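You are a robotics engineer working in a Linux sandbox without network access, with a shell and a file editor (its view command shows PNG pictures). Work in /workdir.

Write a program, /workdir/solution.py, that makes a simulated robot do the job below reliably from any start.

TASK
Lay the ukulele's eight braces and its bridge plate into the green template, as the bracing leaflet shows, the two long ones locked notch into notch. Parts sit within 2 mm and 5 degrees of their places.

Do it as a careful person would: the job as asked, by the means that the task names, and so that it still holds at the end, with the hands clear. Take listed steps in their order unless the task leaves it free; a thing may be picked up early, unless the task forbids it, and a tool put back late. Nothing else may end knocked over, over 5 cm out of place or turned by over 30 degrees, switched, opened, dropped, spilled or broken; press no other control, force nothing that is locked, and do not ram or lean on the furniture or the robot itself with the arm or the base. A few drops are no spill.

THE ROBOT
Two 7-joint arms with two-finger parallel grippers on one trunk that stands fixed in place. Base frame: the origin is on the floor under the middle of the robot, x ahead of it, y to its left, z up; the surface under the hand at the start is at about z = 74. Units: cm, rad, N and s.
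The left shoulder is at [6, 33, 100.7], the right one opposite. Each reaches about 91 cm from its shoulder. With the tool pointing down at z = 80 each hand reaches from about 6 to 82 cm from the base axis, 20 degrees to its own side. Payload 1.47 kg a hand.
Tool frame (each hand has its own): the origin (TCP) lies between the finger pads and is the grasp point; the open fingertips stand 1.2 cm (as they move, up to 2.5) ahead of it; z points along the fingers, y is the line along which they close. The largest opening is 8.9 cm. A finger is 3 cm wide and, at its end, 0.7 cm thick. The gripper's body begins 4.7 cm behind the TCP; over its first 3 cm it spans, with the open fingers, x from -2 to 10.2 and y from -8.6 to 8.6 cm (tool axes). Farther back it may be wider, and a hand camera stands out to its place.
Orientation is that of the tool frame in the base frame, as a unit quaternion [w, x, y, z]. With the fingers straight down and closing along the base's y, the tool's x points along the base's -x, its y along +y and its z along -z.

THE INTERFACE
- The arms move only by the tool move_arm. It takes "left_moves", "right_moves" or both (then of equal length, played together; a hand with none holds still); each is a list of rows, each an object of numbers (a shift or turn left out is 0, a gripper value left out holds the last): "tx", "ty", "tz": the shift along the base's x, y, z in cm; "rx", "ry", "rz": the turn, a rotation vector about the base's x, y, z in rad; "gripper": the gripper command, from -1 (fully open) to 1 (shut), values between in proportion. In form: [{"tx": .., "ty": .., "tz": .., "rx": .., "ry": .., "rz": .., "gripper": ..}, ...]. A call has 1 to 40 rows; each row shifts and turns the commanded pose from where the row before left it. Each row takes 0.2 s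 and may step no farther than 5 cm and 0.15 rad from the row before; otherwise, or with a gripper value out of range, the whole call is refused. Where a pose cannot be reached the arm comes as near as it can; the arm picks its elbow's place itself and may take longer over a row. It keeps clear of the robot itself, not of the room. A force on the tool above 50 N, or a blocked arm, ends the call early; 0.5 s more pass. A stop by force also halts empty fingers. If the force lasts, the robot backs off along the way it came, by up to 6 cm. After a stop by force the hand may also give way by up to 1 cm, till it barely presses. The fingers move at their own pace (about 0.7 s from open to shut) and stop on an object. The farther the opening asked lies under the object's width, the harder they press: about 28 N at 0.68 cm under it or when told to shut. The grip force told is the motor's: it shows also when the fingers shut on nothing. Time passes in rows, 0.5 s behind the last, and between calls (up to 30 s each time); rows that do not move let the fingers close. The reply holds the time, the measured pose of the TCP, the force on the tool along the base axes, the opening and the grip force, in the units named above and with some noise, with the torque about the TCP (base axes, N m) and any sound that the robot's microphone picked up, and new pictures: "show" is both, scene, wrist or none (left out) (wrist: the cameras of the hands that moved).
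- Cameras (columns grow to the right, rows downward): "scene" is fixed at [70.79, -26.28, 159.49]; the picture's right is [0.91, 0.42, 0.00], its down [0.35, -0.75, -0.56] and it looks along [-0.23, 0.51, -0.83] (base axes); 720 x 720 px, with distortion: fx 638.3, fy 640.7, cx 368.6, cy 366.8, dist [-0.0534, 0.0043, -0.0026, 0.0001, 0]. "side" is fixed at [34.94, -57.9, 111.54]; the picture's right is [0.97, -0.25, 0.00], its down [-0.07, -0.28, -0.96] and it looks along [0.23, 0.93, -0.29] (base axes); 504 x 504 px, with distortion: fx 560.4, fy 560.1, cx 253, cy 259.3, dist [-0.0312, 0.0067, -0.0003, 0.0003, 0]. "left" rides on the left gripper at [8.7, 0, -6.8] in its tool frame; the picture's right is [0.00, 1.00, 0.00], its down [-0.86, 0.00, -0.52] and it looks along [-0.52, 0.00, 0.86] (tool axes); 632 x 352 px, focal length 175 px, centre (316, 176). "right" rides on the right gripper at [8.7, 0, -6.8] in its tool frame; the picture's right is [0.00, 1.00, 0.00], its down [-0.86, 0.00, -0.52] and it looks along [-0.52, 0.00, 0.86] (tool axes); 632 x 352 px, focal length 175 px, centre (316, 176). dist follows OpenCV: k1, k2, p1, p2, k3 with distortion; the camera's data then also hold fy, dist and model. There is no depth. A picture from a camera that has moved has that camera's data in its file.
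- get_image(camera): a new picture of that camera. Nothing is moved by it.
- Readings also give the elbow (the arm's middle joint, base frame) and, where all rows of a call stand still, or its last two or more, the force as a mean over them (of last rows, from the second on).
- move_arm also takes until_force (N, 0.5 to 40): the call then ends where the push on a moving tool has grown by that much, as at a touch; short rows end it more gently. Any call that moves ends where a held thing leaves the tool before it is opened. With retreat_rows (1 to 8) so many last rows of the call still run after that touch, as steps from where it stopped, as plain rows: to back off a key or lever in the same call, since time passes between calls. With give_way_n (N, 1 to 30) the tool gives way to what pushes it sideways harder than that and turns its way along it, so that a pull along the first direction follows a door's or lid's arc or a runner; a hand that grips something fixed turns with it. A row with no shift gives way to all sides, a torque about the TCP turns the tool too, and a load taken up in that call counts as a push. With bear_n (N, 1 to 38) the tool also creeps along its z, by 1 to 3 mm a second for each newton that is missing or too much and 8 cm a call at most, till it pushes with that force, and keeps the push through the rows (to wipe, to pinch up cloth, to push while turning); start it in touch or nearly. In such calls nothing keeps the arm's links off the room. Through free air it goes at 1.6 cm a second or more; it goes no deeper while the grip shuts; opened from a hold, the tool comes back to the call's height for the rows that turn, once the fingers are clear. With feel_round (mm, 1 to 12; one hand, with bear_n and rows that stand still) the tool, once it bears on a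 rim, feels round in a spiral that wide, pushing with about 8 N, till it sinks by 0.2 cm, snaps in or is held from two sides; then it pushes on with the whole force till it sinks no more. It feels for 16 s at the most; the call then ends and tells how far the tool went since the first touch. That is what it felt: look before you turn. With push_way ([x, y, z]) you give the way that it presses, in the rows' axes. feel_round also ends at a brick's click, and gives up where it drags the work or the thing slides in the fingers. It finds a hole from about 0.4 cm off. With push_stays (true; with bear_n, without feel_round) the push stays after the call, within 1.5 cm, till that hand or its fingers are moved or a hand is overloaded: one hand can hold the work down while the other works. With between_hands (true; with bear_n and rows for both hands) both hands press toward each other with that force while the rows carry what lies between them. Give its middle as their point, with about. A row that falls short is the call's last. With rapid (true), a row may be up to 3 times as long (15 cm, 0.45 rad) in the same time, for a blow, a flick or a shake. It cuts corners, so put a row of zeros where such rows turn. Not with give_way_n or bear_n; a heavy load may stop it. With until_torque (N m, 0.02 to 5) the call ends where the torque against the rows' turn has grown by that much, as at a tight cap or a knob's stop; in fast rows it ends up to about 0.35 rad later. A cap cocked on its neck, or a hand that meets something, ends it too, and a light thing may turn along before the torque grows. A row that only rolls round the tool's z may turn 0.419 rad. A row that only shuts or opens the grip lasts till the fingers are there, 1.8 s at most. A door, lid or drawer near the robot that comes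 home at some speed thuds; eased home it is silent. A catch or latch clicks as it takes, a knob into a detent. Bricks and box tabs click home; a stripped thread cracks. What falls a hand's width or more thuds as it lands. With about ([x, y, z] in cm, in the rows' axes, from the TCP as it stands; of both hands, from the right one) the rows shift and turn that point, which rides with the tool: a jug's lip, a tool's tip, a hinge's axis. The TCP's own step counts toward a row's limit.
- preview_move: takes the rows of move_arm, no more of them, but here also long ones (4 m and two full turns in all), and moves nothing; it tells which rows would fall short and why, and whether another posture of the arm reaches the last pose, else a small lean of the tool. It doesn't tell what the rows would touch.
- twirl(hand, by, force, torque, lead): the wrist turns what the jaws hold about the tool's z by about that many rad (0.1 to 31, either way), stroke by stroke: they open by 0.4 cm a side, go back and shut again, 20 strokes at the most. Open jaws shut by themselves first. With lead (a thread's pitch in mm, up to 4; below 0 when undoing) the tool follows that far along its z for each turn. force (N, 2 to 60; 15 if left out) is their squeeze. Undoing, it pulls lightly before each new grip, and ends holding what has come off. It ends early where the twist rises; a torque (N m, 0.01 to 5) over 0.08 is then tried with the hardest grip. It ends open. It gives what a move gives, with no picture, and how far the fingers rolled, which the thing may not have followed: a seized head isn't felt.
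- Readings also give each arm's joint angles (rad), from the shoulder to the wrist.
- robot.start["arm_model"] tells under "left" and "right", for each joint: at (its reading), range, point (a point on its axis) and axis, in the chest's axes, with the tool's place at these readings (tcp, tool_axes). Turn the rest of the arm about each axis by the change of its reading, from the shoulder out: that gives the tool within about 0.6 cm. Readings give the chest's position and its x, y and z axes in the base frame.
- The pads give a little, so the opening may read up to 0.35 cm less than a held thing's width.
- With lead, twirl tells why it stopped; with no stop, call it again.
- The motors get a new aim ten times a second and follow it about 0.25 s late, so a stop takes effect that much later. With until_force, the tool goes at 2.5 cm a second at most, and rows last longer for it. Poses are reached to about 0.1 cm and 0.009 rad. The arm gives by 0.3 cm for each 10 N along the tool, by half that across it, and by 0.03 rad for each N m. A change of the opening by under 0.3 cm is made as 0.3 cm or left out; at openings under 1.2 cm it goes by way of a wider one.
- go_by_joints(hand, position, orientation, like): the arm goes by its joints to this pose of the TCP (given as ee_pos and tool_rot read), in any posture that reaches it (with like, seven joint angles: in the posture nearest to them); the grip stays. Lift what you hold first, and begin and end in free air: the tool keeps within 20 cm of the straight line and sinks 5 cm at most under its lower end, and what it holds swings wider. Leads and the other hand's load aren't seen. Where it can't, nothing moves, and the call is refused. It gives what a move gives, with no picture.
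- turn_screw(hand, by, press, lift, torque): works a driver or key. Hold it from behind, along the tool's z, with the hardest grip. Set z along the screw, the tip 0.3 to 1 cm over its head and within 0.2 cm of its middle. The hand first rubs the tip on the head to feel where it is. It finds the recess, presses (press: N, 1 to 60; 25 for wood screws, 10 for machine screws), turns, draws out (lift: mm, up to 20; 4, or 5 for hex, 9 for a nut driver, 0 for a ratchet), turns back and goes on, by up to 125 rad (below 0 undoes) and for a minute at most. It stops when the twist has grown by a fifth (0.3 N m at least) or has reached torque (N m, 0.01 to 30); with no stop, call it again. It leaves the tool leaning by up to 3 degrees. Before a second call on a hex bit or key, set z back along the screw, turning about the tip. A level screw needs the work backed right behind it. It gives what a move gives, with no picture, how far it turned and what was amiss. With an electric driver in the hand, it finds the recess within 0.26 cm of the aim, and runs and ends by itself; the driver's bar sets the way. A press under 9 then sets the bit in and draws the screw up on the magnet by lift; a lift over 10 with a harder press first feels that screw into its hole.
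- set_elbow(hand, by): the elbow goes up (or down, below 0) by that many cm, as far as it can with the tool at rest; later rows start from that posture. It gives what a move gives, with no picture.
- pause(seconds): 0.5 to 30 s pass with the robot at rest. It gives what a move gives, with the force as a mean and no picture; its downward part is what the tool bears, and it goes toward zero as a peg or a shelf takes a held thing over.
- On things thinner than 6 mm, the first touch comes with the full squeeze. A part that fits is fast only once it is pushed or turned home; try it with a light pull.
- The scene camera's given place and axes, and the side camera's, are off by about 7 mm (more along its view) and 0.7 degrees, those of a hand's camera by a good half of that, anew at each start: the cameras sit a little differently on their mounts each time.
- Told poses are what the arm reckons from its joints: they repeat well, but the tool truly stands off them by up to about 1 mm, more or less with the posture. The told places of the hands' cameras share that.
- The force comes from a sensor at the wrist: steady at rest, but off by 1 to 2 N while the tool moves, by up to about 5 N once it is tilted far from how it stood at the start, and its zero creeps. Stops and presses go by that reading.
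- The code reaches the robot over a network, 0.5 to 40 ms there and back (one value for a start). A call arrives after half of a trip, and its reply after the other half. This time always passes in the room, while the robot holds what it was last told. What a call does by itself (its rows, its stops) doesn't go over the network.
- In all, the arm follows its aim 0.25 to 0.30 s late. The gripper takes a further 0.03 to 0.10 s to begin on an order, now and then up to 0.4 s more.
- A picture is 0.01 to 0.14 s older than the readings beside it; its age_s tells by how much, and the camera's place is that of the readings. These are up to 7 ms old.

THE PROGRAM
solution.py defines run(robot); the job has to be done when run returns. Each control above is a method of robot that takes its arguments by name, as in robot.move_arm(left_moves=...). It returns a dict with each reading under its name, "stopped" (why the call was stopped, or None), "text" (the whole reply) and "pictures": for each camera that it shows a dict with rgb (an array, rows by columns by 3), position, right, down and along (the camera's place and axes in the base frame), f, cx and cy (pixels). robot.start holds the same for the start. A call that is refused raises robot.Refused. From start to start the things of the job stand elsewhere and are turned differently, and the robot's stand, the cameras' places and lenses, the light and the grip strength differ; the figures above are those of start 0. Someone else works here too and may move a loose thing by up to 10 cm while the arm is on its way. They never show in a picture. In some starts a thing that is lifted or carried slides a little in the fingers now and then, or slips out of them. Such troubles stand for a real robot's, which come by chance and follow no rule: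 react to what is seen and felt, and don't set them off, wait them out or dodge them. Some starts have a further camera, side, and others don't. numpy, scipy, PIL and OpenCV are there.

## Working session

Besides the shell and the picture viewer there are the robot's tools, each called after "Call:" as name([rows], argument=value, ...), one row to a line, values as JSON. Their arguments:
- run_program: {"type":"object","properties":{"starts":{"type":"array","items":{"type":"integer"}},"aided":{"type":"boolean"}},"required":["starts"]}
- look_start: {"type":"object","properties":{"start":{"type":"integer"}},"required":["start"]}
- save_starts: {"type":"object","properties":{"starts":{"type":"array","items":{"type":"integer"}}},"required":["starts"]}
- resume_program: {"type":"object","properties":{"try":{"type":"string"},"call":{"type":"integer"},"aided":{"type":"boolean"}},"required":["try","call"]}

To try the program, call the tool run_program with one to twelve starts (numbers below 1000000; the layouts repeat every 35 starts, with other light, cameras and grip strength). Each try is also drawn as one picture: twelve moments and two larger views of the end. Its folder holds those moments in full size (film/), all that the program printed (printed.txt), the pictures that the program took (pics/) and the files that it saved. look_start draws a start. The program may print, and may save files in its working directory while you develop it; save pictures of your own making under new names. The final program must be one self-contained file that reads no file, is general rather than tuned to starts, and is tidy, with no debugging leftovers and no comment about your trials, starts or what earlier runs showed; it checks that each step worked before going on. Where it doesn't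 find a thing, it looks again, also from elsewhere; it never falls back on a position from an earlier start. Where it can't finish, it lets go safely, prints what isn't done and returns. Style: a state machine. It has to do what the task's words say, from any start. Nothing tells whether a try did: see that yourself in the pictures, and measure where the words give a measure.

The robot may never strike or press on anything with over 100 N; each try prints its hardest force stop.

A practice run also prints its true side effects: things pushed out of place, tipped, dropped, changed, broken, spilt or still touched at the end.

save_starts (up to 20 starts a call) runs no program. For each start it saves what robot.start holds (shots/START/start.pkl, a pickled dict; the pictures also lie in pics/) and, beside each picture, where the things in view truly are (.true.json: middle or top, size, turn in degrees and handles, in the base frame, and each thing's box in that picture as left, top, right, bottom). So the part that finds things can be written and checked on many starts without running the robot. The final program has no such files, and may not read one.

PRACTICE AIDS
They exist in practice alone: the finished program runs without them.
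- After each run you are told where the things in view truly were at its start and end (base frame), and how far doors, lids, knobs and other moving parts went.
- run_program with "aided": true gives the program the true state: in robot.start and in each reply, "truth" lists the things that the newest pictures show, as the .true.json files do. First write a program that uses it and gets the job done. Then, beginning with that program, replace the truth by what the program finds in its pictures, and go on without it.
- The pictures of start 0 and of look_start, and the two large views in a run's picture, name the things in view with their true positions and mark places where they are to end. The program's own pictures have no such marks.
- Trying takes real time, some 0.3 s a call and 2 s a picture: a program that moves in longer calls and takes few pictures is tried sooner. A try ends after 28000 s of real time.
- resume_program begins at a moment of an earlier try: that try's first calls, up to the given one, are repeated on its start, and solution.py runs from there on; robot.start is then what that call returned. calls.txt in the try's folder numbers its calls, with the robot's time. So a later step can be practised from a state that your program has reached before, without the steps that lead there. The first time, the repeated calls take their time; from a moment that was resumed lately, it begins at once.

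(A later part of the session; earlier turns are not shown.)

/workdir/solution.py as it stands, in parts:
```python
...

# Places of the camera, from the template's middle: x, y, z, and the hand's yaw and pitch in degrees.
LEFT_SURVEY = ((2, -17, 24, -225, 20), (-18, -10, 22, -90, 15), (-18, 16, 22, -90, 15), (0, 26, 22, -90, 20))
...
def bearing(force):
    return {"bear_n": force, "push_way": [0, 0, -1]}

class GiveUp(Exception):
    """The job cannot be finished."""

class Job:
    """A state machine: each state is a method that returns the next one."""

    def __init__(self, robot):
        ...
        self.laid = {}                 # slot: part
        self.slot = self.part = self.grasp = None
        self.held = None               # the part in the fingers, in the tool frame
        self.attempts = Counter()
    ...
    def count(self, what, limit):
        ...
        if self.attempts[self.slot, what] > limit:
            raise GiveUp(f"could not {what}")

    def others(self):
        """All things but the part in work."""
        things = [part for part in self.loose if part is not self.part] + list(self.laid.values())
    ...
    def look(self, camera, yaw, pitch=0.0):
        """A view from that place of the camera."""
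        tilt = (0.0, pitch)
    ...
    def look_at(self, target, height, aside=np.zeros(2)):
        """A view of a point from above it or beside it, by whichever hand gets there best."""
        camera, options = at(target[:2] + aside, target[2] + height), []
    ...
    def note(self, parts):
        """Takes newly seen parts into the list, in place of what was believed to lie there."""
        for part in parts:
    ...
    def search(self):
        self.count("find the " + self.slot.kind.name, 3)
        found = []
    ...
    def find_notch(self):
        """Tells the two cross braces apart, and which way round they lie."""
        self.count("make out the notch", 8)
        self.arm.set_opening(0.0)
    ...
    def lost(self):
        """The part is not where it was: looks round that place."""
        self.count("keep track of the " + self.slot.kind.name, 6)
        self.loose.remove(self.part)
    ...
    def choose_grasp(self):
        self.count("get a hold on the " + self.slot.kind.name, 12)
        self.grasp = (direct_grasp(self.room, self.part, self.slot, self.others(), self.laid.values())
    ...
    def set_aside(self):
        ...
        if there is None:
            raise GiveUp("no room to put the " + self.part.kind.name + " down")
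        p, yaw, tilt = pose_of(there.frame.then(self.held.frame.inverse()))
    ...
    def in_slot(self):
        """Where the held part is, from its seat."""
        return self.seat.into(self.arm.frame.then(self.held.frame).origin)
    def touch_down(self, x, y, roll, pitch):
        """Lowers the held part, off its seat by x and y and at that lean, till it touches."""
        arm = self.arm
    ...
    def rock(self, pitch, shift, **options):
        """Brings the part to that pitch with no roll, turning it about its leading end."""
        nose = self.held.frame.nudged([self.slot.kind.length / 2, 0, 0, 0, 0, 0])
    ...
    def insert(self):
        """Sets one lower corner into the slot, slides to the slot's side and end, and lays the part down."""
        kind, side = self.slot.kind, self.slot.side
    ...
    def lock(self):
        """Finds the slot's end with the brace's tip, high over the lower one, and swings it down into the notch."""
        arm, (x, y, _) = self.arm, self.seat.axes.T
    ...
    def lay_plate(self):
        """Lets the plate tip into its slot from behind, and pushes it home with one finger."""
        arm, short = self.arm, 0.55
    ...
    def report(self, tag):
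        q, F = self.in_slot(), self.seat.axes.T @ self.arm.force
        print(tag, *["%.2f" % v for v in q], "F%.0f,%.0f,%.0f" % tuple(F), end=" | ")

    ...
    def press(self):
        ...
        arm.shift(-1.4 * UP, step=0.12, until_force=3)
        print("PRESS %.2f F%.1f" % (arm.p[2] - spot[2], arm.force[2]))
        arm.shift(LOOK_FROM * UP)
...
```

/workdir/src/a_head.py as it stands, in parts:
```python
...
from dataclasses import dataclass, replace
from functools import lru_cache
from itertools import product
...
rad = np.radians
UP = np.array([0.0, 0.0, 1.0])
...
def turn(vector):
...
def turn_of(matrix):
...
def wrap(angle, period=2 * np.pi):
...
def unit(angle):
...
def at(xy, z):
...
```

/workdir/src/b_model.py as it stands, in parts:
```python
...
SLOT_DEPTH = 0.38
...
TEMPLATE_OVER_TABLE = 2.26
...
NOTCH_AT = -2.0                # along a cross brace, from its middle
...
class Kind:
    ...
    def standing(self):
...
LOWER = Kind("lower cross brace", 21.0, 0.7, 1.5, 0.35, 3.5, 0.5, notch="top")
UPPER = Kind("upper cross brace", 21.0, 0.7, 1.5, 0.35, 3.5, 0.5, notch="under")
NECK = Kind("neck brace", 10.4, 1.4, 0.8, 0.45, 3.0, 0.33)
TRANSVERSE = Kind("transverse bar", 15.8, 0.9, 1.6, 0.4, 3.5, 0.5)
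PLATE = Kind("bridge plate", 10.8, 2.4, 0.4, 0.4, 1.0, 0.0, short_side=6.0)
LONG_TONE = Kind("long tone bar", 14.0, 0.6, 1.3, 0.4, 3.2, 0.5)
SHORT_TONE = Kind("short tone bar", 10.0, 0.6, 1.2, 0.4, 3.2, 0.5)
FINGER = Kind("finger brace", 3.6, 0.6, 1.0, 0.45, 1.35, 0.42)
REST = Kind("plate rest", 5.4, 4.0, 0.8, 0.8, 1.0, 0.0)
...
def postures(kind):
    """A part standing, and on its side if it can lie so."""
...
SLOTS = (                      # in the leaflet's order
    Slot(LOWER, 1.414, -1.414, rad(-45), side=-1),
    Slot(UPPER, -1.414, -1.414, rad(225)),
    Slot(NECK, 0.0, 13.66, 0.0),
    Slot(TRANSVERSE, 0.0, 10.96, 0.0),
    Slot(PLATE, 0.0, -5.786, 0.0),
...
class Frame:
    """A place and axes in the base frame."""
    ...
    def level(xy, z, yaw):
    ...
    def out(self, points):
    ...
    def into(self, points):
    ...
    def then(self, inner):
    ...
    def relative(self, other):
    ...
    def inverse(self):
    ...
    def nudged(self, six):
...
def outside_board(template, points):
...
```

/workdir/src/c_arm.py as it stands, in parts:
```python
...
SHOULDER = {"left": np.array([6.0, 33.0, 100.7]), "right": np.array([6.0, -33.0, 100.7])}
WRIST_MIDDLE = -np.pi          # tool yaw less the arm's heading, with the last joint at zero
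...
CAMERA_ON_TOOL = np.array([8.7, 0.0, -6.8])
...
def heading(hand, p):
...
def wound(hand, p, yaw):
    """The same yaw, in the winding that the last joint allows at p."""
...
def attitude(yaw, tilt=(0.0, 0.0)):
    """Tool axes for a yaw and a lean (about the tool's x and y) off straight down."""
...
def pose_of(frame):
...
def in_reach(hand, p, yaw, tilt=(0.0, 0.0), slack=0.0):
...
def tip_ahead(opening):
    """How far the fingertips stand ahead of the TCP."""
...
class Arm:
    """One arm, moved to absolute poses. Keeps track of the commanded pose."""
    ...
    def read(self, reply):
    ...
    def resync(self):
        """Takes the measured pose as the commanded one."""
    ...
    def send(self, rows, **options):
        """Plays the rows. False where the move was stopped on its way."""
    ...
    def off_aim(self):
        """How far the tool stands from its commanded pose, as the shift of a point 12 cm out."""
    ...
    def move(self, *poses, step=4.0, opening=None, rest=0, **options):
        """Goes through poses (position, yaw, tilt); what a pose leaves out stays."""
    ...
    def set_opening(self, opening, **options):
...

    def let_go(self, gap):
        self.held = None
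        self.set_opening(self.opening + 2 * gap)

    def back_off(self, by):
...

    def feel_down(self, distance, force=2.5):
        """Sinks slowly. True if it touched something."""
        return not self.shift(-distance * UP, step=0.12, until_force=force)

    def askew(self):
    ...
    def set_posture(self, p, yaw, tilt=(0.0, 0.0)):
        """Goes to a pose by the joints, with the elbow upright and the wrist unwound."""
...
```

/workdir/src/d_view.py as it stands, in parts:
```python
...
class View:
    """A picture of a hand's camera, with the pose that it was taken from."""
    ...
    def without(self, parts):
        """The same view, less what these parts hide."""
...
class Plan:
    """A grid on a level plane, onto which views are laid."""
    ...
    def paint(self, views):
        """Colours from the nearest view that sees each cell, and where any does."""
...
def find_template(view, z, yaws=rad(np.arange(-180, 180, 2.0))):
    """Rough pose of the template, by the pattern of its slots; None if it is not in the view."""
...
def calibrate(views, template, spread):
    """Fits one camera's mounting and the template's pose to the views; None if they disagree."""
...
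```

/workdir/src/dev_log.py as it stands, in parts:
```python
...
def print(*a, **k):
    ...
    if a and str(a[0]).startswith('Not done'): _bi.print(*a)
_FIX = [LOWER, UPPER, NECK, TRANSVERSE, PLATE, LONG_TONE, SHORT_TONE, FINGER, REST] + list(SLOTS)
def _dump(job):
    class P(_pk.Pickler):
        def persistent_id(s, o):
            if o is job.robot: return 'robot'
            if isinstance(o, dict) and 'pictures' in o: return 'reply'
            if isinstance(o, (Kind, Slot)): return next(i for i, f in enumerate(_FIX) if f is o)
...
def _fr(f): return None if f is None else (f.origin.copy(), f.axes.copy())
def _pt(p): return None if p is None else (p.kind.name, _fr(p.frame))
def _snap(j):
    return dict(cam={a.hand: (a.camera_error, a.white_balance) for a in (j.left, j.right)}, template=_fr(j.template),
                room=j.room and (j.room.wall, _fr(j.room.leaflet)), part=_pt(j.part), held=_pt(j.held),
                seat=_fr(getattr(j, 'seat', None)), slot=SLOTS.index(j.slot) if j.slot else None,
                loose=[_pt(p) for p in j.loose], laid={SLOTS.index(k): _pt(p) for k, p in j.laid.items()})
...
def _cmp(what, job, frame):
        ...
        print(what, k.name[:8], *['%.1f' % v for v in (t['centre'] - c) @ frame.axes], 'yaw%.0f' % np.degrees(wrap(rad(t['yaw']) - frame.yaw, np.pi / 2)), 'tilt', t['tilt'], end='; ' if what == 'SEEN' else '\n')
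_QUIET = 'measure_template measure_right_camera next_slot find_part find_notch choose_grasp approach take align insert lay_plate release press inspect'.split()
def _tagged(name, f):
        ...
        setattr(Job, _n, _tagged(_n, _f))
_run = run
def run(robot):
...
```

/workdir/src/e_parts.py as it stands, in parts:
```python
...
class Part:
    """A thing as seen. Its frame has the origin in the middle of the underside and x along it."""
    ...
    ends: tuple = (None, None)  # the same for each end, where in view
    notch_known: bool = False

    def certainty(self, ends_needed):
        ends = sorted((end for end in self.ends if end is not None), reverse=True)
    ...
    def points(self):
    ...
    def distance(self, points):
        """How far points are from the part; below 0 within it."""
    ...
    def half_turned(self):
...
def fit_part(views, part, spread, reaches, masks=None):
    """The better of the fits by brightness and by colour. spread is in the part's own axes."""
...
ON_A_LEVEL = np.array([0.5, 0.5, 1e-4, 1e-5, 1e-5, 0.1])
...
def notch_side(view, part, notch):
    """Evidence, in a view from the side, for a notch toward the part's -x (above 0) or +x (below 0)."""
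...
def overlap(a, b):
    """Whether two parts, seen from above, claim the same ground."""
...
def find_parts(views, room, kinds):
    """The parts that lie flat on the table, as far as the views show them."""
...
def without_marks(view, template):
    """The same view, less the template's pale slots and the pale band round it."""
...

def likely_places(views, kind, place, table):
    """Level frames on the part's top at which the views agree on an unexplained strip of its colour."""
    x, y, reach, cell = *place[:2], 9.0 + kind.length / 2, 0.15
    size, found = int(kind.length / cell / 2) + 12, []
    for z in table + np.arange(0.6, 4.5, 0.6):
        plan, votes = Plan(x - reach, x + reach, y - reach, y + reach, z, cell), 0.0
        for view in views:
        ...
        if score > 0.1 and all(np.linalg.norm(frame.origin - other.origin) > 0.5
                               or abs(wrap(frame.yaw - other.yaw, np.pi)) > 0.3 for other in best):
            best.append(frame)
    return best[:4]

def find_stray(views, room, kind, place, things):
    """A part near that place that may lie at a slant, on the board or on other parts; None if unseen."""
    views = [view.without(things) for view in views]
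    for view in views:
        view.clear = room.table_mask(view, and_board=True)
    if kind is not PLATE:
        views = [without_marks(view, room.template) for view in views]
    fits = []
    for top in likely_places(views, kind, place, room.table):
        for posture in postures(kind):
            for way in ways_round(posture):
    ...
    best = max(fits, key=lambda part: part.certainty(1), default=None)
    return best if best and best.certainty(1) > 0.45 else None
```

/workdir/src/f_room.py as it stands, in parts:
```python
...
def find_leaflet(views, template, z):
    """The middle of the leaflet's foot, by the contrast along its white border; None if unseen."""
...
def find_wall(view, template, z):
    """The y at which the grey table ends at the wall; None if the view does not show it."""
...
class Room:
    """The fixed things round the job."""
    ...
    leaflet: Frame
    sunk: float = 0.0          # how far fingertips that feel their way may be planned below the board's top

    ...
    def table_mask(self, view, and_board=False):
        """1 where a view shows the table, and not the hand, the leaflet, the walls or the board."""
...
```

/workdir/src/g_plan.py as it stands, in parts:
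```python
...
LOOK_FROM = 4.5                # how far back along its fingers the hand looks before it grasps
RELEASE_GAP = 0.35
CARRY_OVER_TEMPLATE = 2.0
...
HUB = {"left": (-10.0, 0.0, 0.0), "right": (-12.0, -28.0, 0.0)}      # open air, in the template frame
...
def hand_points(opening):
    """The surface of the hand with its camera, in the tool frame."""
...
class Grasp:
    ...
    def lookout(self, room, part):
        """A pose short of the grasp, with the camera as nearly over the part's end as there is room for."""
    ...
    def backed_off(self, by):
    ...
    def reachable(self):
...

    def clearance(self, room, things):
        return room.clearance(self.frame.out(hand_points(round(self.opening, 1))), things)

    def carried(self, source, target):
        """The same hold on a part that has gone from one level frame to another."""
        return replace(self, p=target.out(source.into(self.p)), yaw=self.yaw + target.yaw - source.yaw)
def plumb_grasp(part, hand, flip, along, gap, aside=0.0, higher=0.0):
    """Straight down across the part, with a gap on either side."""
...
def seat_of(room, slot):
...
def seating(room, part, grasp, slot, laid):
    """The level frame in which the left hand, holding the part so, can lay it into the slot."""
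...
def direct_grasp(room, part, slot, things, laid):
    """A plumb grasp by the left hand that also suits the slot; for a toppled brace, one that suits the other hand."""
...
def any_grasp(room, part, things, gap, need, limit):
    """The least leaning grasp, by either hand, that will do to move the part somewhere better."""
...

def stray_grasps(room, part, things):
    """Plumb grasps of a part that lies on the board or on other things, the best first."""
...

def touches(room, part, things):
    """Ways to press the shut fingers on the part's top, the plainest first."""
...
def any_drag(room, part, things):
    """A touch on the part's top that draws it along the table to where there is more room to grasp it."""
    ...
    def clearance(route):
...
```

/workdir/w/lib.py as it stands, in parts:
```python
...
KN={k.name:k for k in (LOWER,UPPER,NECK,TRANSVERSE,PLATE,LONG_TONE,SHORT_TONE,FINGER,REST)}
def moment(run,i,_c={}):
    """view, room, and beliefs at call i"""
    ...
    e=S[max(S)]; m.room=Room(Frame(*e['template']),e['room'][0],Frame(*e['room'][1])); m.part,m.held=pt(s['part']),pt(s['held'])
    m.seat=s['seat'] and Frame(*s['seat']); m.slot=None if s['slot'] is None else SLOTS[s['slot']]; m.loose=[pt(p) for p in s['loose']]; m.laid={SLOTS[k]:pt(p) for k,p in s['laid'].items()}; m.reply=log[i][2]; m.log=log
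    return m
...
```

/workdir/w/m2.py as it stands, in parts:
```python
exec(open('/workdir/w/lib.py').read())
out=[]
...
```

```bash
cd /workdir; python3 - <<'E'
def sub(p,a,b):
    s=open(p).read(); assert s.count(a)==1,(p,a); open(p,'w').write(s.replace(a,b))
p='src/c_arm.py'
sub(p,'''    def let_go(self, gap):
        self.held = None
        self.set_opening(self.opening + 2 * gap)
''','''    def let_go(self, gap):
        width, self.held = max(self.held.kind.width, self.opening), None
        self.set_opening(width + 2 * gap)
''')
sub(p,'''    def feel_down(self, distance, force=2.5):
        """Sinks slowly. True if it touched something."""
        return not self.shift(-distance * UP, step=0.12, until_force=force)
''','''    def feel(self, way, force=2.5, step=0.12, **options):
        """Moves slowly that way. True if it met something."""
        return not self.shift(way, step=step, until_force=force, **options)
''')
p='src/e_parts.py'
sub(p,"    notch_known: bool = False\n","    notch_known: bool = False\n    stray: bool = False        # fallen where it may not lie flat on the table\n")
sub(p,'''def likely_places(views, kind, place, table):
    """Level frames on the part's top at which the views agree on an unexplained strip of its colour."""
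    x, y, reach, cell = *place[:2], 9.0 + kind.length / 2, 0.15
    size, found = int(kind.length / cell / 2) + 12, []
    for z in table + np.arange(0.6, 4.5, 0.6):
''','''def unexplained(view, room, kind, things):
    """The same view, less all that is known to be there and could be taken for such a part."""
    view = view.without(things)
    view.clear = room.table_mask(view, and_board=True)
    return view if kind is PLATE else without_marks(view, room.template)


def likely_places(views, kind, place, reach, heights):
    """Scores and level frames on a part's top at which the views agree on a strip of its colour."""
    x, y, cell = *place[:2], 0.15
    size, found = int(kind.length / cell / 2) + 12, []
    for z in heights:
''')
sub(p,'''or abs(wrap(frame.yaw - other.yaw, np.pi)) > 0.3 for other in best):
            best.append(frame)
''','''or abs(wrap(frame.yaw - other.yaw, np.pi)) > 0.3 for _, other in best):
            best.append((score, frame))
''')
sub(p,'''    views = [view.without(things) for view in views]
    for view in views:
        view.clear = room.table_mask(view, and_board=True)
    if kind is not PLATE:
        views = [without_marks(view, room.template) for view in views]
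    fits = []
    for top in likely_places(views, kind, place, room.table):
''','''    views, fits = [unexplained(view, room, kind, things) for view in views], []
    for _, top in likely_places(views, kind, place, 9.0 + kind.length / 2, room.table + np.arange(0.6, 4.5, 0.6)):
''')
sub(p,"    return best if best and best.certainty(1) > 0.45 else None","    return replace(best, stray=True) if best and best.certainty(1) > 0.45 else None")
p='src/f_room.py'
sub(p,"    sunk: float = 0.0 ","    shunned: tuple = ()        # grasps that did not work\n    sunk: float = 0.0 ")
p='src/g_plan.py'
sub(p,'''    def clearance(self, room, things):
''','''    def clearance(self, room, things):
        for other in room.shunned:
            if other.hand == self.hand and np.linalg.norm(other.p - self.p) < 1.6 and abs(wrap(other.yaw - self.yaw)) < 0.8:
                return -9.0
''')
s=open(p).read(); a=s.index('def stray_grasps'); b=s.index('def touches')
s=s[:a]+'''def stray_grasp(room, part, things):
    """The plumb grasp with the most room for the fingers, of a part that lies on the board or on other things."""
    room, kind, options = replace(room, sunk=1.2), part.kind, []
    limit = max(kind.length / 2 - 1.5, 1.5)
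    for gap, along, depth, hand, flip in product((0.7, 0.4), np.linspace(-limit, limit, 9), (0.9, 0.5), SHOULDER, (0, 1)):
        higher = max(kind.top(max(abs(along) - 1.0, 0.0)) - depth, 0.0) - kind.grip_height
        grasp = plumb_grasp(part, hand, flip, along, gap, higher=higher)
        if grasp.reachable() and grasp.clearance(room, []) > 0.1:
            twist = abs(wrap(grasp.yaw - heading(hand, grasp.p) - WRIST_MIDDLE))
            cost = 0.4 * abs(along) / limit - 0.5 * depth - gap + 0.02 * twist + 0.1 * (hand == "right")
            options.append((cost - 2 * min(grasp.clearance(room, things), 0.4), grasp))
    return min(options, key=lambda option: option[0], default=(0.0, None))[1]


'''+s[b:]
open(p,'w').write(s)
E
cat > src/h_job.py <<'E'

# ---------------------------------------------------------------- the job

TABLE_GUESS = 74.0
KINDS = (LOWER, NECK, TRANSVERSE, PLATE, LONG_TONE, SHORT_TONE, FINGER)     # UPPER has LOWER's outline

# Places of the camera, from the template's middle: x, y, z, and the hand's yaw and pitch in degrees.
OVER_TEMPLATE = ((-6, 5, 19, -45, 0), (6, 5, 19, -135, 0), (3, 0, 21, -180, 25), (6, -6, 19, -225, 0), (-6, -6, 19, -310, 0))
LEFT_SURVEY = ((2, -17, 24, -225, 20), (-18, -10, 22, -90, 15), (-18, 16, 22, -90, 15), (0, 26, 22, -90, 20))
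RIGHT_OVER_TEMPLATE = ((-8, -14, 22, -90, 20), (-6, -16, 20, -135, 25))
RIGHT_SURVEY = ((14, -30, 21, -160, 20), (-10, -28, 22, -90, 20))
INSPECTION = ((-3, -9, 15, -135, 10), (3, 0, 15, -135, 10), (0, 9, 15, -90, 10))


def bearing(force):
    return {"bear_n": force, "push_way": [0, 0, -1]}


def by_outline(kind):
    """The kind as which a part is first seen."""
    return LOWER if kind.standing.notch else kind.standing


def pinched(part, tool):
    """The part in the tool frame, once the fingers have centred it and squared it between them."""
    frame = tool.relative(part.frame)
    across = frame.axes[:, 1] * np.sign(frame.axes[1, 1])
    axes = turn(np.cross(across, [0, 1, 0]) / np.sinc(np.arccos(min(across[1], 1)) / np.pi)) @ frame.axes
    middle = frame.into(np.zeros(3)) * [1, 0, 0] + UP * part.kind.height / 2
    return Part(part.kind, Frame(frame.out(middle) * [1, 0, 1] - axes @ middle, axes))


class GiveUp(Exception):
    """The job cannot be finished."""


class Job:
    """A state machine: each state is a method that returns the next one."""

    def __init__(self, robot):
        self.robot = robot
        self.left, self.right = Arm(robot, "left"), Arm(robot, "right")
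        self.arm = self.left           # the one at work; the other is parked
        self.template = self.room = self.rest = None
        self.loose = []                # parts outside their slots, as last seen
        self.laid = {}                 # slot: part
        self.doubtful = []             # slots whose parts are to be felt again
        self.searched = []             # places that were looked at in vain
        self.slot = self.part = self.grasp = None
        self.attempts = Counter()

    # ---- keeping track

    @property
    def seat(self):
        return seat_of(self.room, self.slot)

    def count(self, what, limit):
        """How often this has been tried before; gives up beyond the limit."""
        self.attempts[self.slot, what] += 1
        if self.attempts[self.slot, what] > limit:
            raise GiveUp(f"could not {what}")
        return self.attempts[self.slot, what] - 1

    def others(self):
        """All things but the part in work."""
        things = [part for part in self.loose if part is not self.part] + list(self.laid.values())
        return things + [self.rest] * (self.rest is not None)

    def missing(self, kind):
        known = sum(by_outline(part.kind) is by_outline(kind) for part in self.loose + list(self.laid.values()))
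        return known < sum(by_outline(slot.kind) is by_outline(kind) for slot in SLOTS)

    def note(self, parts):
        """Takes newly seen parts into the list, in place of what was believed to lie there."""
        for part in parts:
            for old in [old for old in self.loose if overlap(old, part)]:
                if old.notch_known and part.kind.notch:
                    part.kind, part.notch_known = old.kind, True
                    if part.frame.axes[:, 0] @ old.frame.axes[:, 0] < 0:
                        part.frame = part.frame.half_turned()
                self.loose.remove(old)
            self.loose.append(part)
            if part.kind is PLATE and part.frame.origin[2] > self.room.table + 0.4:
                self.rest = Part(REST, Frame.level(part.frame.origin, self.room.table, part.frame.yaw))

    def doubt_near(self, part):
        """Laid parts near this one may have been disturbed."""
        self.doubtful = [slot for slot in reversed(SLOTS) if slot in self.laid and (
            slot in self.doubtful or part.distance(self.laid[slot].points()).min() < 2.0)]

    def shun(self, grasp):
        self.room.shunned += (grasp,)

    # ---- moving and looking

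    def parking_pose(self, arm):
        x, y, _ = self.template.origin
        return np.array([x - 6, y + 10, 92.0] if arm is self.left else [42.0, -42.0, 95.0]), rad(-90), (0.0, 0.0)

    def use(self, hand):
        arm = self.left if hand == "left" else self.right
        if arm is not self.arm:
            self.reach(self.parking_pose(self.arm))
            self.arm = arm
        return arm

    def travel(self, pose, **options):
        """Goes to a pose through free air, keeping the elbow upright. False if the hand did not get there."""
        arm = self.arm
        route = clear_route(self.room, arm, pose) if self.room else [arm.pose, pose]
        if arm.askew() and (self.room is None or self.room.clearance(
                Frame(route[0][0], arm.R).out(hand_points(round(arm.opening, 1))), []) > 1.5):
            arm.move(route.pop(0))
            arm.set_posture(*arm.pose)
        arrived = arm.move(*route, **options) and arm.off_aim() < 0.6
        if arm.off_aim() > 0.2:
            arm.resync()
        return arrived

    def reach(self, pose, **options):
        """Travels to a pose; failing that, once more from open air and in a fresh posture."""
        if self.travel(pose, **options):
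            return True
        print("NOT ARRIVED", self.arm.p, pose, self.arm.reply["text"][:200])  # dev
        hub = self.template.out(np.array(HUB[self.arm.hand]) + 13 * UP)
        self.arm.back_off(2.0)
        if self.travel((hub, self.arm.yaw, (0.0, 0.0))):
            self.arm.set_posture(hub, self.arm.yaw)
        return self.travel(pose, **options)

    def view(self):
        if self.arm.hand not in self.arm.reply["pictures"]:
            self.arm.send([{}], show="wrist")
        return View(self.arm)

    def look(self, camera, yaw, pitch):
        """A view from that place of the camera."""
        tilt = (0.0, pitch)
        self.travel((camera - attitude(yaw, tilt) @ CAMERA_ON_TOOL, yaw, tilt), rest=1, show="wrist")
        return self.view()

    def survey(self, places, again=0):
        """Views from places round the template, each time from a little elsewhere."""
        origin = self.template.origin + again * np.array([-1.5, -1.0, 2.0])
        return [self.look(origin + place[:3], *rad(place[3:])) for place in places]

    def look_at(self, target, height, aside):
        """A view of a point from above it or beside it, by whichever hand gets there best."""
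        camera, options = at(target[:2] + aside, target[2] + height), []
        for hand, yaw, pitch in product(("left", "right"), rad(np.arange(-180, 180, 15)), rad([0, 15, 30, 45])):
            arm, axes = self.left if hand == "left" else self.right, attitude(yaw, (0.0, pitch))
            p = camera - axes @ CAMERA_ON_TOOL
            x, y, z = (target - camera) @ axes @ turn([0.0, -0.545, 0.0])
            if in_reach(hand, p, yaw, (0.0, pitch)) and 0.1 * z < x < 0.7 * z and abs(y) < 1.3 * z:
                if self.room.clearance(p + hand_points(0.0) @ axes.T, self.loose) > 1.0:
                    cost = 0.3 * abs(wound(hand, p, yaw) - arm.yaw) + abs(x / z - 0.4) + abs(y / z) + pitch
                    options.append((cost + 5 * (arm is not self.arm), hand, yaw, pitch))
        if not options:
            return None
        _, hand, yaw, pitch = min(options)
        if self.use(hand).opening > 0.2:
            self.arm.set_opening(0.0)
        return self.look(camera, yaw, pitch)

    def balance_white(self, views):
        x, y, _ = self.template.origin
        colours, seen = Plan(x - 32, x - 16, y - 35, y + 25, TABLE_GUESS, 0.5).paint(views)
        if seen.any():
            grey = np.median(colours[seen], 0) / self.arm.white_balance
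            self.arm.white_balance = grey.mean() / grey

    # ---- states: measuring the place of work

    def get_ready(self):
        again = self.count("find the template", 4)
        view = self.look(np.array([50.0, 50.0 - 15.0 * again, 104.0]), rad(-180), 0.0) if again else self.view()
        self.template = find_template(view, TABLE_GUESS + TEMPLATE_OVER_TABLE)
        if self.template is None:
            return self.get_ready
        for arm in (self.right, self.left):
            arm.set_posture(*self.parking_pose(arm))
            arm.set_opening(0.0)
        return self.measure_template

    def measure_template(self):
        """Feels the template's height, and fits its place and the left camera's mounting to five views."""
        arm, views = self.arm, self.survey(OVER_TEMPLATE, self.count("measure the template", 3))
        self.balance_white(views)
        spot = self.template.out(np.array([-5.5, 0.5, tip_ahead(0.0)]))
        arm.move((spot + 6 * UP, rad(-270), (0.0, 0.0)), (spot + 1.5 * UP,))
        felt = arm.feel(-3.0 * UP, force=3)
        self.template.origin[2] = arm.p[2] - tip_ahead(0.0)
        arm.shift(12 * UP)
        template = calibrate(views, self.template, [1, 1, 1e-3, 1e-5, 1e-5, 0.05]) if felt else None
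        if template is None:
            return self.measure_template
        self.template = template
        return partial(self.measure_room, views)

    def measure_room(self, views):
        around = self.survey(LEFT_SURVEY, self.count("see the wall and the leaflet", 3))
        table = self.template.origin[2] - TEMPLATE_OVER_TABLE
        wall = find_wall(around[-1], self.template, table)
        leaflet = find_leaflet(views[1:4] + around[:1], self.template, table)
        if wall is None or leaflet is None:
            return partial(self.measure_room, self.survey(OVER_TEMPLATE, 1))
        self.room = Room(self.template, wall, leaflet)
        self.note(find_parts(views + around, self.room, KINDS))
        return self.measure_right_camera

    def measure_right_camera(self):
        self.use("right")
        for again in range(3):
            views = self.survey(RIGHT_OVER_TEMPLATE, again)
            self.balance_white(views)
            if calibrate(views, self.template, [1e-3, 1e-3, 1e-3, 1e-5, 1e-5, 1e-4]):
                break
        parts = find_parts(views + self.survey(RIGHT_SURVEY), self.room, KINDS)
        self.note([part for part in parts if part.middle[1] < self.template.origin[1] - 20])
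        return self.next_slot

    # ---- states: finding the part

    def next_slot(self):
        self.part, self.room.shunned = None, ()
        if self.doubtful:
            self.slot = self.doubtful.pop(0)
            return self.press
        self.slot = next((slot for slot in SLOTS if slot not in self.laid), None)
        return self.find_part if self.slot else self.inspect

    def find_part(self):
        kind = self.slot.kind
        fits = [part for part in self.loose if part.kind is kind
                or (by_outline(part.kind) is by_outline(kind) and not part.notch_known)]
        if not fits:
            return self.search
        self.part = min(fits, key=lambda part: (not part.stray, not part.notch_known,
                                                np.linalg.norm(part.middle - SHOULDER["left"])))
        unsure = self.part.kind.notch and not self.part.notch_known and not self.part.stray
        return self.find_notch if unsure else self.choose_grasp

    def search(self):
        """Looks over the whole table for the part, and then for anything that might be it."""
        kind, views = by_outline(self.slot.kind), []
        again = self.count("find the " + self.slot.kind.name, 5) % 3
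        if not self.missing(kind):               # one cross brace was taken for the other
            for part in self.loose:
                part.notch_known = False
            return self.find_part
        for hand, places in (("left", OVER_TEMPLATE[1::3] + LEFT_SURVEY), ("right", RIGHT_SURVEY)):
            self.use(hand).set_opening(0.0)
            seen = self.survey(places, again)
            self.note(find_parts(seen, self.room, KINDS + postures(kind)[1:]))
            if not self.missing(kind):
                return self.find_part
            views += seen
        hints = [hint for view in views for hint in likely_places(
                     [unexplained(view, self.room, kind, self.others())], kind, view.camera.origin, 20.0, [self.room.table + 2.0])
                 if all(np.linalg.norm((hint[1].origin - place)[:2]) > 4.0 for place in self.searched)]
        if not hints:
            return self.search
        self.part = Part(kind, max(hints, key=lambda hint: hint[0])[1])
        self.loose.append(self.part)
        self.searched.append(self.part.middle)
        return self.lost

    def lost(self):
        """The part is not as it was believed to lie: looks at that place from above and from both sides."""
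        self.count("keep track of the " + self.slot.kind.name, 10)
        kind, place, across = by_outline(self.part.kind), self.part.middle, unit(self.part.frame.yaw + np.pi / 2)
        self.loose.remove(self.part)
        self.part, views = None, []
        for height, aside in ((21.0, 0.0), (15.0, 7.0), (15.0, -7.0)):
            view = self.look_at(place, height, aside * across)
            if view:
                views.append(view)
                self.note(find_parts([view], self.room, KINDS + postures(kind)[1:]))
                if not self.missing(kind):
                    return self.find_part
        stray = views and find_stray(views, self.room, kind, place, self.others())
        if stray:
            self.loose.append(stray)
            self.doubt_near(stray)
        return self.find_part

    def find_notch(self):
        """Tells the two cross braces apart, and which way round they lie."""
        again = self.count("make out the notch", 12) % 3
        across = self.part.frame.axes[:2, 1]
        across = across * np.sign(across @ (self.template.origin - self.part.middle)[:2])
        for aside in (11.0, -11.0, 7.0, -7.0):
            view = self.look_at(self.part.middle, 14.0 + again, aside * across)
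            if view is None:
                continue
            part = fit_part([view], self.part, ON_A_LEVEL, (5, 3, 2), [self.room.table_mask(view)])
            top, under = notch_side(view, part, "top"), notch_side(view, part, "under")
            print("notch", round(top, 2), round(under, 2), round(part.certainty(1), 2))  # dev
            if part.score > 0.6 and max(abs(top), abs(under)) > 0.25:
                self.part.kind = LOWER if abs(top) > abs(under) else UPPER
                self.part.frame = part.frame if max(top, under, key=abs) > 0 else part.frame.half_turned()
                self.part.notch_known = True
                return self.find_part
        return self.lost

    # ---- states: getting hold of it

    def choose_grasp(self):
        self.count("get a hold on the " + self.slot.kind.name, 20)
        room, part = self.room, self.part
        things = [thing for thing in self.others()
                  if thing is not self.rest or part.stray or thing.distance(part.frame.out(np.array([2.0, 0.0, -0.1]))) > 0]
        self.grasp = (stray_grasp(room, part, things) if part.stray else direct_grasp(room, part, self.slot, things, self.laid.values())
                      ) or any_grasp(room, part, things, 0.5, 0.3, 30) or any_drag(room, part, things) or any_grasp(
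                          room, part, things, 0.28, 0.12, 99)
        if self.grasp is None:
            room.shunned = ()
            return self.lost
        return self.approach

    def approach(self):
        """Brings the hand short of the grasp, and measures the part again from there."""
        grasp, part = self.grasp, self.part
        self.use(grasp.hand)
        pose = (grasp.backed_off(LOOK_FROM), grasp.yaw, grasp.tilt) if part.stray else grasp.lookout(self.room, part).pose
        if not self.reach(pose, opening=grasp.opening, rest=1, show="wrist"):
            self.shun(grasp)
            return self.choose_grasp
        if not part.stray:
            view = self.view()
            masks = [self.room.table_mask(view)]
            fit = fit_part([view], part, ON_A_LEVEL, (8, 5, 3, 2), masks)
            if fit.certainty(1) < 0.55:
                return self.lost
            self.grasp, part.frame = grasp.carried(part.frame, fit.frame), fit.frame
        return self.take if grasp.drag is None else self.drag

    def descend(self, above, below):
        """Comes down to the grasp and feels on; how high over it the fingers have ended."""
        arm, grasp = self.arm, self.grasp
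        arm.move((grasp.backed_off(LOOK_FROM), grasp.yaw, grasp.tilt), (grasp.backed_off(2.4),))
        if arm.move((grasp.backed_off(above),), step=0.5, until_force=6) and above:
            arm.feel(grasp.p - below * UP - arm.aim)
        off = arm.p - grasp.p
        print("down", off.round(2), end=" ")  # dev
        return off[2] if np.linalg.norm(off[:2]) < 0.4 else np.inf

    def missed(self):
        self.shun(self.grasp)
        self.arm.move((self.grasp.backed_off(LOOK_FROM),), step=2.5)
        return self.lost

    def drag(self):
        """Draws the part into the open with the fingertips on its top."""
        arm, shift = self.arm, self.grasp.drag
        if abs(self.descend(0.8, 0.6)) > 0.35:
            return self.missed
        start = arm.p
        arm.shift(shift, step=0.4, until_force=15, **bearing(5))
        print("DRAG", shift.round(1), (arm.p - start).round(1), arm.force)  # dev
        self.part.frame = Frame(self.part.frame.origin + (arm.p - start) * [1, 1, 0], self.part.frame.axes)
        arm.move((arm.aim + UP,), (arm.aim + UP - 3.5 * arm.R[:, 2],), step=2.0)
        return self.choose_grasp

    def take(self):
        arm, part = self.arm, self.part
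        if part.stray:
            high = self.descend(1.0, 0.2) - 0.15
        else:                                    # a thin part is taken with the fingertips on what it lies on
            high = self.descend(0.6, 0.3) if part.kind is PLATE else self.descend(0.0, 0.0)
        if high > 0.3:
            return self.missed
        arm.set_opening(0.0)
        if arm.opening < 0.2 or (abs(arm.opening - part.kind.width + 0.1) > 0.3 and not part.stray):
            print("WRONG WIDTH", arm.opening)  # dev
            arm.set_opening(self.grasp.opening)
            return self.missed
        arm.held = pinched(part, arm.frame)
        arm.shift(2.0 * UP, step=1.0)
        if not self.grasp.direct:
            return self.set_aside
        return self.hand_over if part.kind.toppled else self.align

    def dropped(self):
        """The part has left the fingers."""
        arm = self.arm
        fell = arm.frame.then(arm.held.frame)
        self.part.kind, self.part.notch_known, arm.held = arm.held.kind, False, None
        on_board = outside_board(self.template, fell.origin) < 0
        self.part.frame = Frame.level(fell.origin, self.template.origin[2] if on_board else self.room.table, fell.yaw)
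        arm.set_opening(self.part.kind.width + 1.0)
        arm.back_off(LOOK_FROM)
        if np.linalg.norm(fell.origin - self.seat.origin) > 1.5:
            return self.lost
        self.loose.remove(self.part)
        return self.press

    def set_aside(self):
        """Puts the part down on the open table, to be taken afresh."""
        self.count("put the " + self.slot.kind.name + " down", 12)
        arm, part, things = self.arm, self.part, self.others() + self.blocked
        there = parking_place(self.room, arm, self.slot, things, self.laid.values())
        if there is None:
            raise GiveUp("no room to put the " + part.kind.name + " down")
        p, yaw, tilt = pose_of(there.frame.then(arm.held.frame.inverse()))
        arrived = self.reach((p + 1.8 * UP, yaw, tilt))
        if arrived and arm.move((p + 0.7 * UP,), step=0.5, until_force=5):
            arm.feel(-1.6 * UP, force=3)
        print("aside", (arm.p - p).round(2), end=" ")  # dev
        if not arrived or arm.p[2] - p[2] > 0.4 + 0.5 * part.stray:      # something lies there
            self.blocked.append(there)
            arm.shift(2.0 * UP)
            return self.set_aside
        part.kind, part.frame = there.kind, there.frame
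        arm.let_go(0.6)
        arm.back_off(LOOK_FROM)
        if part.stray:
            return self.lost
        return self.next_slot if self.doubtful else self.find_part

    def hand_over(self):
        """Stands a toppled brace up: each hand leans by half the quarter turn, and it goes from one to the other."""
        giver = self.arm
        along = giver.held.frame.into(np.zeros(3))[0]
        offered, grasp, held = meeting(self.room, giver.held.kind, giver.hand, along)
        if not self.reach(pose_of(offered.then(giver.held.frame.inverse()))):
            return self.set_aside
        taker = self.arm = self.left if grasp.hand == "left" else self.right
        self.grasp = grasp = replace(grasp, p=grasp.p + giver.frame.then(giver.held.frame).origin - offered.origin)
        met = self.reach((grasp.backed_off(8.0), grasp.yaw, grasp.tilt), opening=grasp.opening) and abs(self.descend(0, 0)) < 0.25
        if met:
            taker.set_opening(0.0)
            met = abs(taker.opening - held.kind.width + 0.1) < 0.3
        print("MET", met, taker.opening, taker.force, taker.reply["text"][:150])  # dev
        if met:
            giver.let_go(0.5)
            taker.held, self.part.kind, self.part.notch_known = held, held.kind, False
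        else:
            taker.set_opening(grasp.opening)
        self.arm, busy = (giver, taker) if met else (taker, giver)
        self.arm.back_off(9.0)
        self.use(busy.hand)
        return self.set_aside

    # ---- states: laying it

    def align(self):
        """Carries the part over its slot, and looks whether it has slid in the fingers."""
        arm, seat = self.arm, self.seat
        self.count("lay the " + self.slot.kind.name, 8)
        way = seating(self.room, self.part, self.grasp, self.slot, self.laid.values())
        if way is None:
            return self.set_aside
        if way.axes[:, 0] @ seat.axes[:, 0] < 0:
            arm.held = arm.held.half_turned()
        over = seat.nudged([0, 0, CARRY_OVER_TEMPLATE + SLOT_DEPTH, 0, 0, 0])
        if not self.reach(pose_of(over.then(arm.held.frame.inverse())), rest=1, show="wrist"):
            return self.set_aside
        if self.slot.kind is PLATE:
            return self.lay_plate
        if self.slot.kind is not FINGER:
            expected = Part(self.slot.kind, arm.frame.then(arm.held.frame))
            seen = fit_part([self.view()], expected, np.array([0.4, 0.03, 0.4, 0.01, 0.08, 0.004]), (8, 5, 3, 2))
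            slid = expected.frame.relative(seen.frame)
            if seen.score > 0.8 and (abs(slid.origin[0]) > 0.35 or slid.origin[2] < -0.2 or abs(slid.axes[2, 0]) > 0.06):
                print("SLID", slid.origin.round(2), slid.axes[2, 0].round(3))  # dev
                arm.held = replace(arm.held, frame=arm.frame.relative(seen.frame))
        return self.lock if self.slot.kind is UPPER else self.insert

    def in_slot(self):
        """Where the held part is, from its seat."""
        return self.seat.into(self.arm.frame.then(self.arm.held.frame).origin)

    def touch_down(self, x, y, roll, pitch):
        """Lowers the held part, off its seat by x and y and at that lean, till it touches."""
        arm = self.arm
        height = 0.9 + pitch * self.slot.kind.length / 2
        start = self.seat.nudged([x, y, height + 0.3, -roll, pitch, 0])
        arm.move(pose_of(start.then(arm.held.frame.inverse())), step=1.5)
        lag = self.in_slot() - self.seat.into(start.origin)
        arm.shift(-self.seat.axes @ lag * [1, 1, 0] - 0.3 * UP)
        arm.feel(-(height + 0.3) * UP)
        self.report("A")  # dev

    def rock(self, pitch, shift, **options):
        """Brings the part to that pitch with no roll, turning it about its leading end."""
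        arm = self.arm
        nose = arm.held.frame.nudged([self.slot.kind.length / 2, 0, 0, 0, 0, 0])
        now = Frame(arm.aim, attitude(arm.yaw, arm.tilt)).then(nose)
        lean = turn_of(now.axes.T @ self.seat.axes @ turn([0.0, pitch, 0.0]))
        frames = [Frame(now.origin + t * self.seat.axes @ shift, now.axes @ turn(t * lean)) for t in (1 / 3, 2 / 3, 1)]
        arm.move(*[pose_of(frame.then(nose.inverse())) for frame in frames], step=0.1, rest=2, **options)
        self.report("R")  # dev

    def insert(self):
        """Sets one lower corner into the slot, slides to the slot's side and end, and lays the part down."""
        arm, kind, side, (x, y, _) = self.arm, self.slot.kind, self.slot.side, self.seat.axes.T
        roll, pitch = min(0.2, 0.15 / kind.width), min(0.1, 0.45 / kind.length)
        self.touch_down(-0.6, -0.2 * side, roll * side, pitch)
        if not arm.feel(0.8 * side * y, force=6, step=0.08, **bearing(3)):
            return self.withdraw
        self.report("B")  # dev
        self.rock(pitch, [0.0, -0.04 * side, 0.0], **bearing(4))
        if not arm.feel(1.5 * x, force=6, step=0.08, **bearing(3)):
            return self.withdraw
        self.report("D")  # dev
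        self.rock(0.0, [-0.04, 0.0, 0.0], **bearing(7))
        return self.release if self.in_slot()[2] < 0.2 else self.withdraw

    def lock(self):
        """Finds the slot's end with the brace's tip, high over the lower one, and swings it down into the notch."""
        arm, (x, y, _) = self.arm, self.seat.axes.T
        self.touch_down(-0.6, -0.2, 0.2, 0.165)
        arm.shift(-0.15 * UP)
        if not arm.feel(0.7 * y, step=0.08):
            return self.withdraw
        self.report("B")  # dev
        self.rock(0.165, [0.0, -0.04, -0.12])
        if not arm.feel(1.5 * x, force=3, step=0.08):
            return self.withdraw
        self.report("D")  # dev
        self.rock(0.07, [0.04, 0.0, 0.0])
        self.rock(0.0, [0.0, 0.0, 0.0], **bearing(3))
        self.rock(0.0, [-0.04, 0.0, 0.0], **bearing(7))
        return self.release if self.in_slot()[2] < 0.2 else self.withdraw

    def lay_plate(self):
        """Lets the plate tip into its slot from behind, and pushes it home with one finger."""
        arm, short = self.arm, 0.55
        self.touch_down(0.0, -short, 0.0, 0.0)
        tips, arm.held = arm.p[2] - tip_ahead(arm.opening) - self.template.origin[2], None
        arm.move((at(arm.aim, arm.p[2] + 0.1 - np.clip(tips, 0.0, 0.1)),), opening=PLATE.width + 2 * RELEASE_GAP, rest=3)
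        arm.feel((RELEASE_GAP + short + 0.3) * self.seat.axes[:, 1], force=4, step=0.1)
        return self.release

    def withdraw(self):
        """The part has not gone in: lifts it out to take it afresh."""
        self.arm.shift(2.5 * UP, step=0.3)
        self.doubt_near(Part(self.slot.kind, self.seat))
        return self.set_aside

    def release(self):
        if self.arm.held:
            self.arm.let_go(RELEASE_GAP)
        self.arm.shift(LOOK_FROM * UP, step=2.0)
        self.loose.remove(self.part)
        return self.press

    def press(self):
        """Feels the part's top, which is at its height only if the part lies on the slot's floor."""
        arm, kind, seat = self.use("left"), self.slot.kind, self.seat
        along = {LOWER: 1.5, UPPER: NOTCH_AT}.get(kind, 0.0)
        spot = seat.out(np.array([along, -0.3 * (kind is PLATE), kind.height + tip_ahead(0.0)]))
        touch = min((Grasp("left", spot, seat.yaw + flip, (0.0, 0.0), 0.0) for flip in (0.0, np.pi)),
                    key=lambda one: abs(wound("left", spot, one.yaw) - arm.yaw) + 9 * (not one.reachable()))
        self.reach((spot + 2.2 * UP, touch.yaw, touch.tilt), opening=0.0, rest=2)
        if arm.move((spot + 0.7 * UP,), step=0.5, until_force=5):
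            arm.feel(-1.3 * UP, force=3)
        high = arm.p[2] - spot[2]
        print("PRESS %.2f" % high)  # dev
        arm.shift(LOOK_FROM * UP)
        if abs(high) < 0.15:
            self.laid[self.slot] = Part(kind, seat)
            return self.next_slot
        if kind is LOWER and SLOTS[1] in self.laid:          # the upper one has to come out first
            self.doubtful.append(self.slot)
            self.slot, high = SLOTS[1], 0.0
        self.laid.pop(self.slot, None)
        self.part = Part(self.slot.kind, self.seat.nudged([0, 0, high, 0, 0, 0]), stray=True)
        self.loose.append(self.part)
        self.doubt_near(self.part)
        return self.choose_grasp if 0 <= high < 0.6 else self.lost

    def inspect(self):
        """Looks whether each part still lies in its slot; those in doubt are felt again."""
        if self.count("leave all parts in place", 6) and self.all_well:
            return None
        self.use("left")
        views = self.survey(INSPECTION)
        for slot in reversed(SLOTS):
            part = self.laid[slot]
            masks = [view.without([other for other in self.laid.values() if other is not part]).clear for view in views]
            fit = fit_part(views, part, np.array([0.3, 0.3, 0.1, 0.01, 0.01, 0.03]), (4, 2, 2), masks)
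            off = part.frame.relative(fit.frame)
            print("INSPECT", part.kind.name[:5], round(fit.score, 2), off.origin.round(2), round(np.degrees(off.yaw), 1))  # dev
        return None

    def report(self, tag):  # dev
        print(tag, *["%.2f" % v for v in self.in_slot()], "F%.0f,%.0f,%.0f" % tuple(self.seat.axes.T @ self.arm.force), end=" | ")  # dev

    def finish(self):
        """Puts down what is still held, and takes the hands out of the way."""
        arm = self.arm
        if arm.held:
            width, arm.held = arm.held.kind.width, None
            arm.feel((self.room.table - arm.p[2]) * UP, force=4, step=0.3)
            arm.set_opening(width + 1.0)
            arm.back_off(LOOK_FROM)
        if self.room:
            self.reach(self.parking_pose(arm))


def run(robot):
    job = Job(robot)
    state = job.get_ready
    while state:
        try:
            state = state()
        except Slipped:
            state = job.dropped
        except (GiveUp, robot.Refused) as reason:
            print(f"Not done: {reason}. Not laid:", ", ".join(slot.kind.name for slot in SLOTS if slot not in job.laid))
            state = None
    job.finish()
E
python3 - <<'E'
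def sub(p,a,b):
    s=open(p).read(); assert s.count(a)==1,(p,a); open(p,'w').write(s.replace(a,b))
sub('/workdir/src/a_head.py','import lru_cache','import lru_cache, partial')
sub('/workdir/src/h_job.py','''        self.slot = self.part = self.grasp = None
''','''        self.blocked = []              # places on the table that proved to be taken
        self.slot = self.part = self.grasp = None
''')
sub('/workdir/src/h_job.py','''        if self.count("leave all parts in place", 6) and self.all_well:
            return None
''','')
p='/workdir/src/dev_log.py'
sub(p,"FINGER, REST] + list(SLOTS)","FINGER, REST] + list(SLOTS)\n_FIX += [postures(k)[-1] for k in _FIX[:8]]")
sub(p,"def _pt(p): return None if p is None else (p.kind.name, _fr(p.frame))","def _pt(p): return None if p is None else (p.kind.name + ' lying' * bool(p.kind.toppled), _fr(p.frame))")
sub(p,"held=_pt(j.held)","held=_pt(j.arm.held)")
sub(p,"seat=_fr(getattr(j, 'seat', None))","seat=_fr(j.seat if j.slot else None), rest=_pt(j.rest)")
s=open(p).read(); a=s.index('_QUIET ='); b=s.index('_run = run')
s=s[:a]+'''_QUIET = 'get_ready measure_template measure_right_camera next_slot find_part find_notch choose_grasp approach take align insert lock lay_plate release press inspect finish'.split()
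def _tagged(name, f):
    def g(self):
        self.robot.tag = name
        self.robot.states.append((len(self.robot.log) - 1, name, _dump(self)))
        if name not in _QUIET: print('\\n>', len(self.robot.log) - 1, name, self.part and self.part.kind.name[:10], end=' ')
        r = f(self)
        if name == 'align' and r != self.set_aside: _cmp('HELD', self, self.arm.frame.then(self.arm.held.frame))
        if name == 'approach' and r in (self.take, self.drag): _cmp('SEEN', self, self.part.frame)
        if name == 'lost':
            for t in self.arm.reply.get('truth', []):
                if t['name'] == self.slot.kind.name: print('TRUE', t['centre'], t['yaw'], t['tilt'], end=' ')
            for q in self.loose:
                if by_outline(q.kind) is by_outline(self.slot.kind): print('FOUND', 'stray' * q.stray, 'lying' * bool(q.kind.toppled), q.middle.round(1), round(np.degrees(q.frame.yaw)), round(np.degrees(np.arccos(min(1, q.frame.axes[2, 2])))), round(q.certainty(1), 2), end=' ')
            print()
        return r
    return g
for _n in _QUIET + 'search lost missed drag dropped set_aside hand_over withdraw'.split():
    setattr(Job, _n, _tagged(_n, getattr(Job, _n)))
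'''+s[b:]
open(p,'w').write(s)
sub('/workdir/w/lib.py',"def moment(","KN.update({k+' lying':postures(v)[-1] for k,v in list(KN.items())})\ndef moment(")
sub('/workdir/w/lib.py',"m.reply=log[i][2];","m.rest=pt(s.get('rest')); m.reply=log[i][2];")
E
./build.sh
```

```text
(no output)
```

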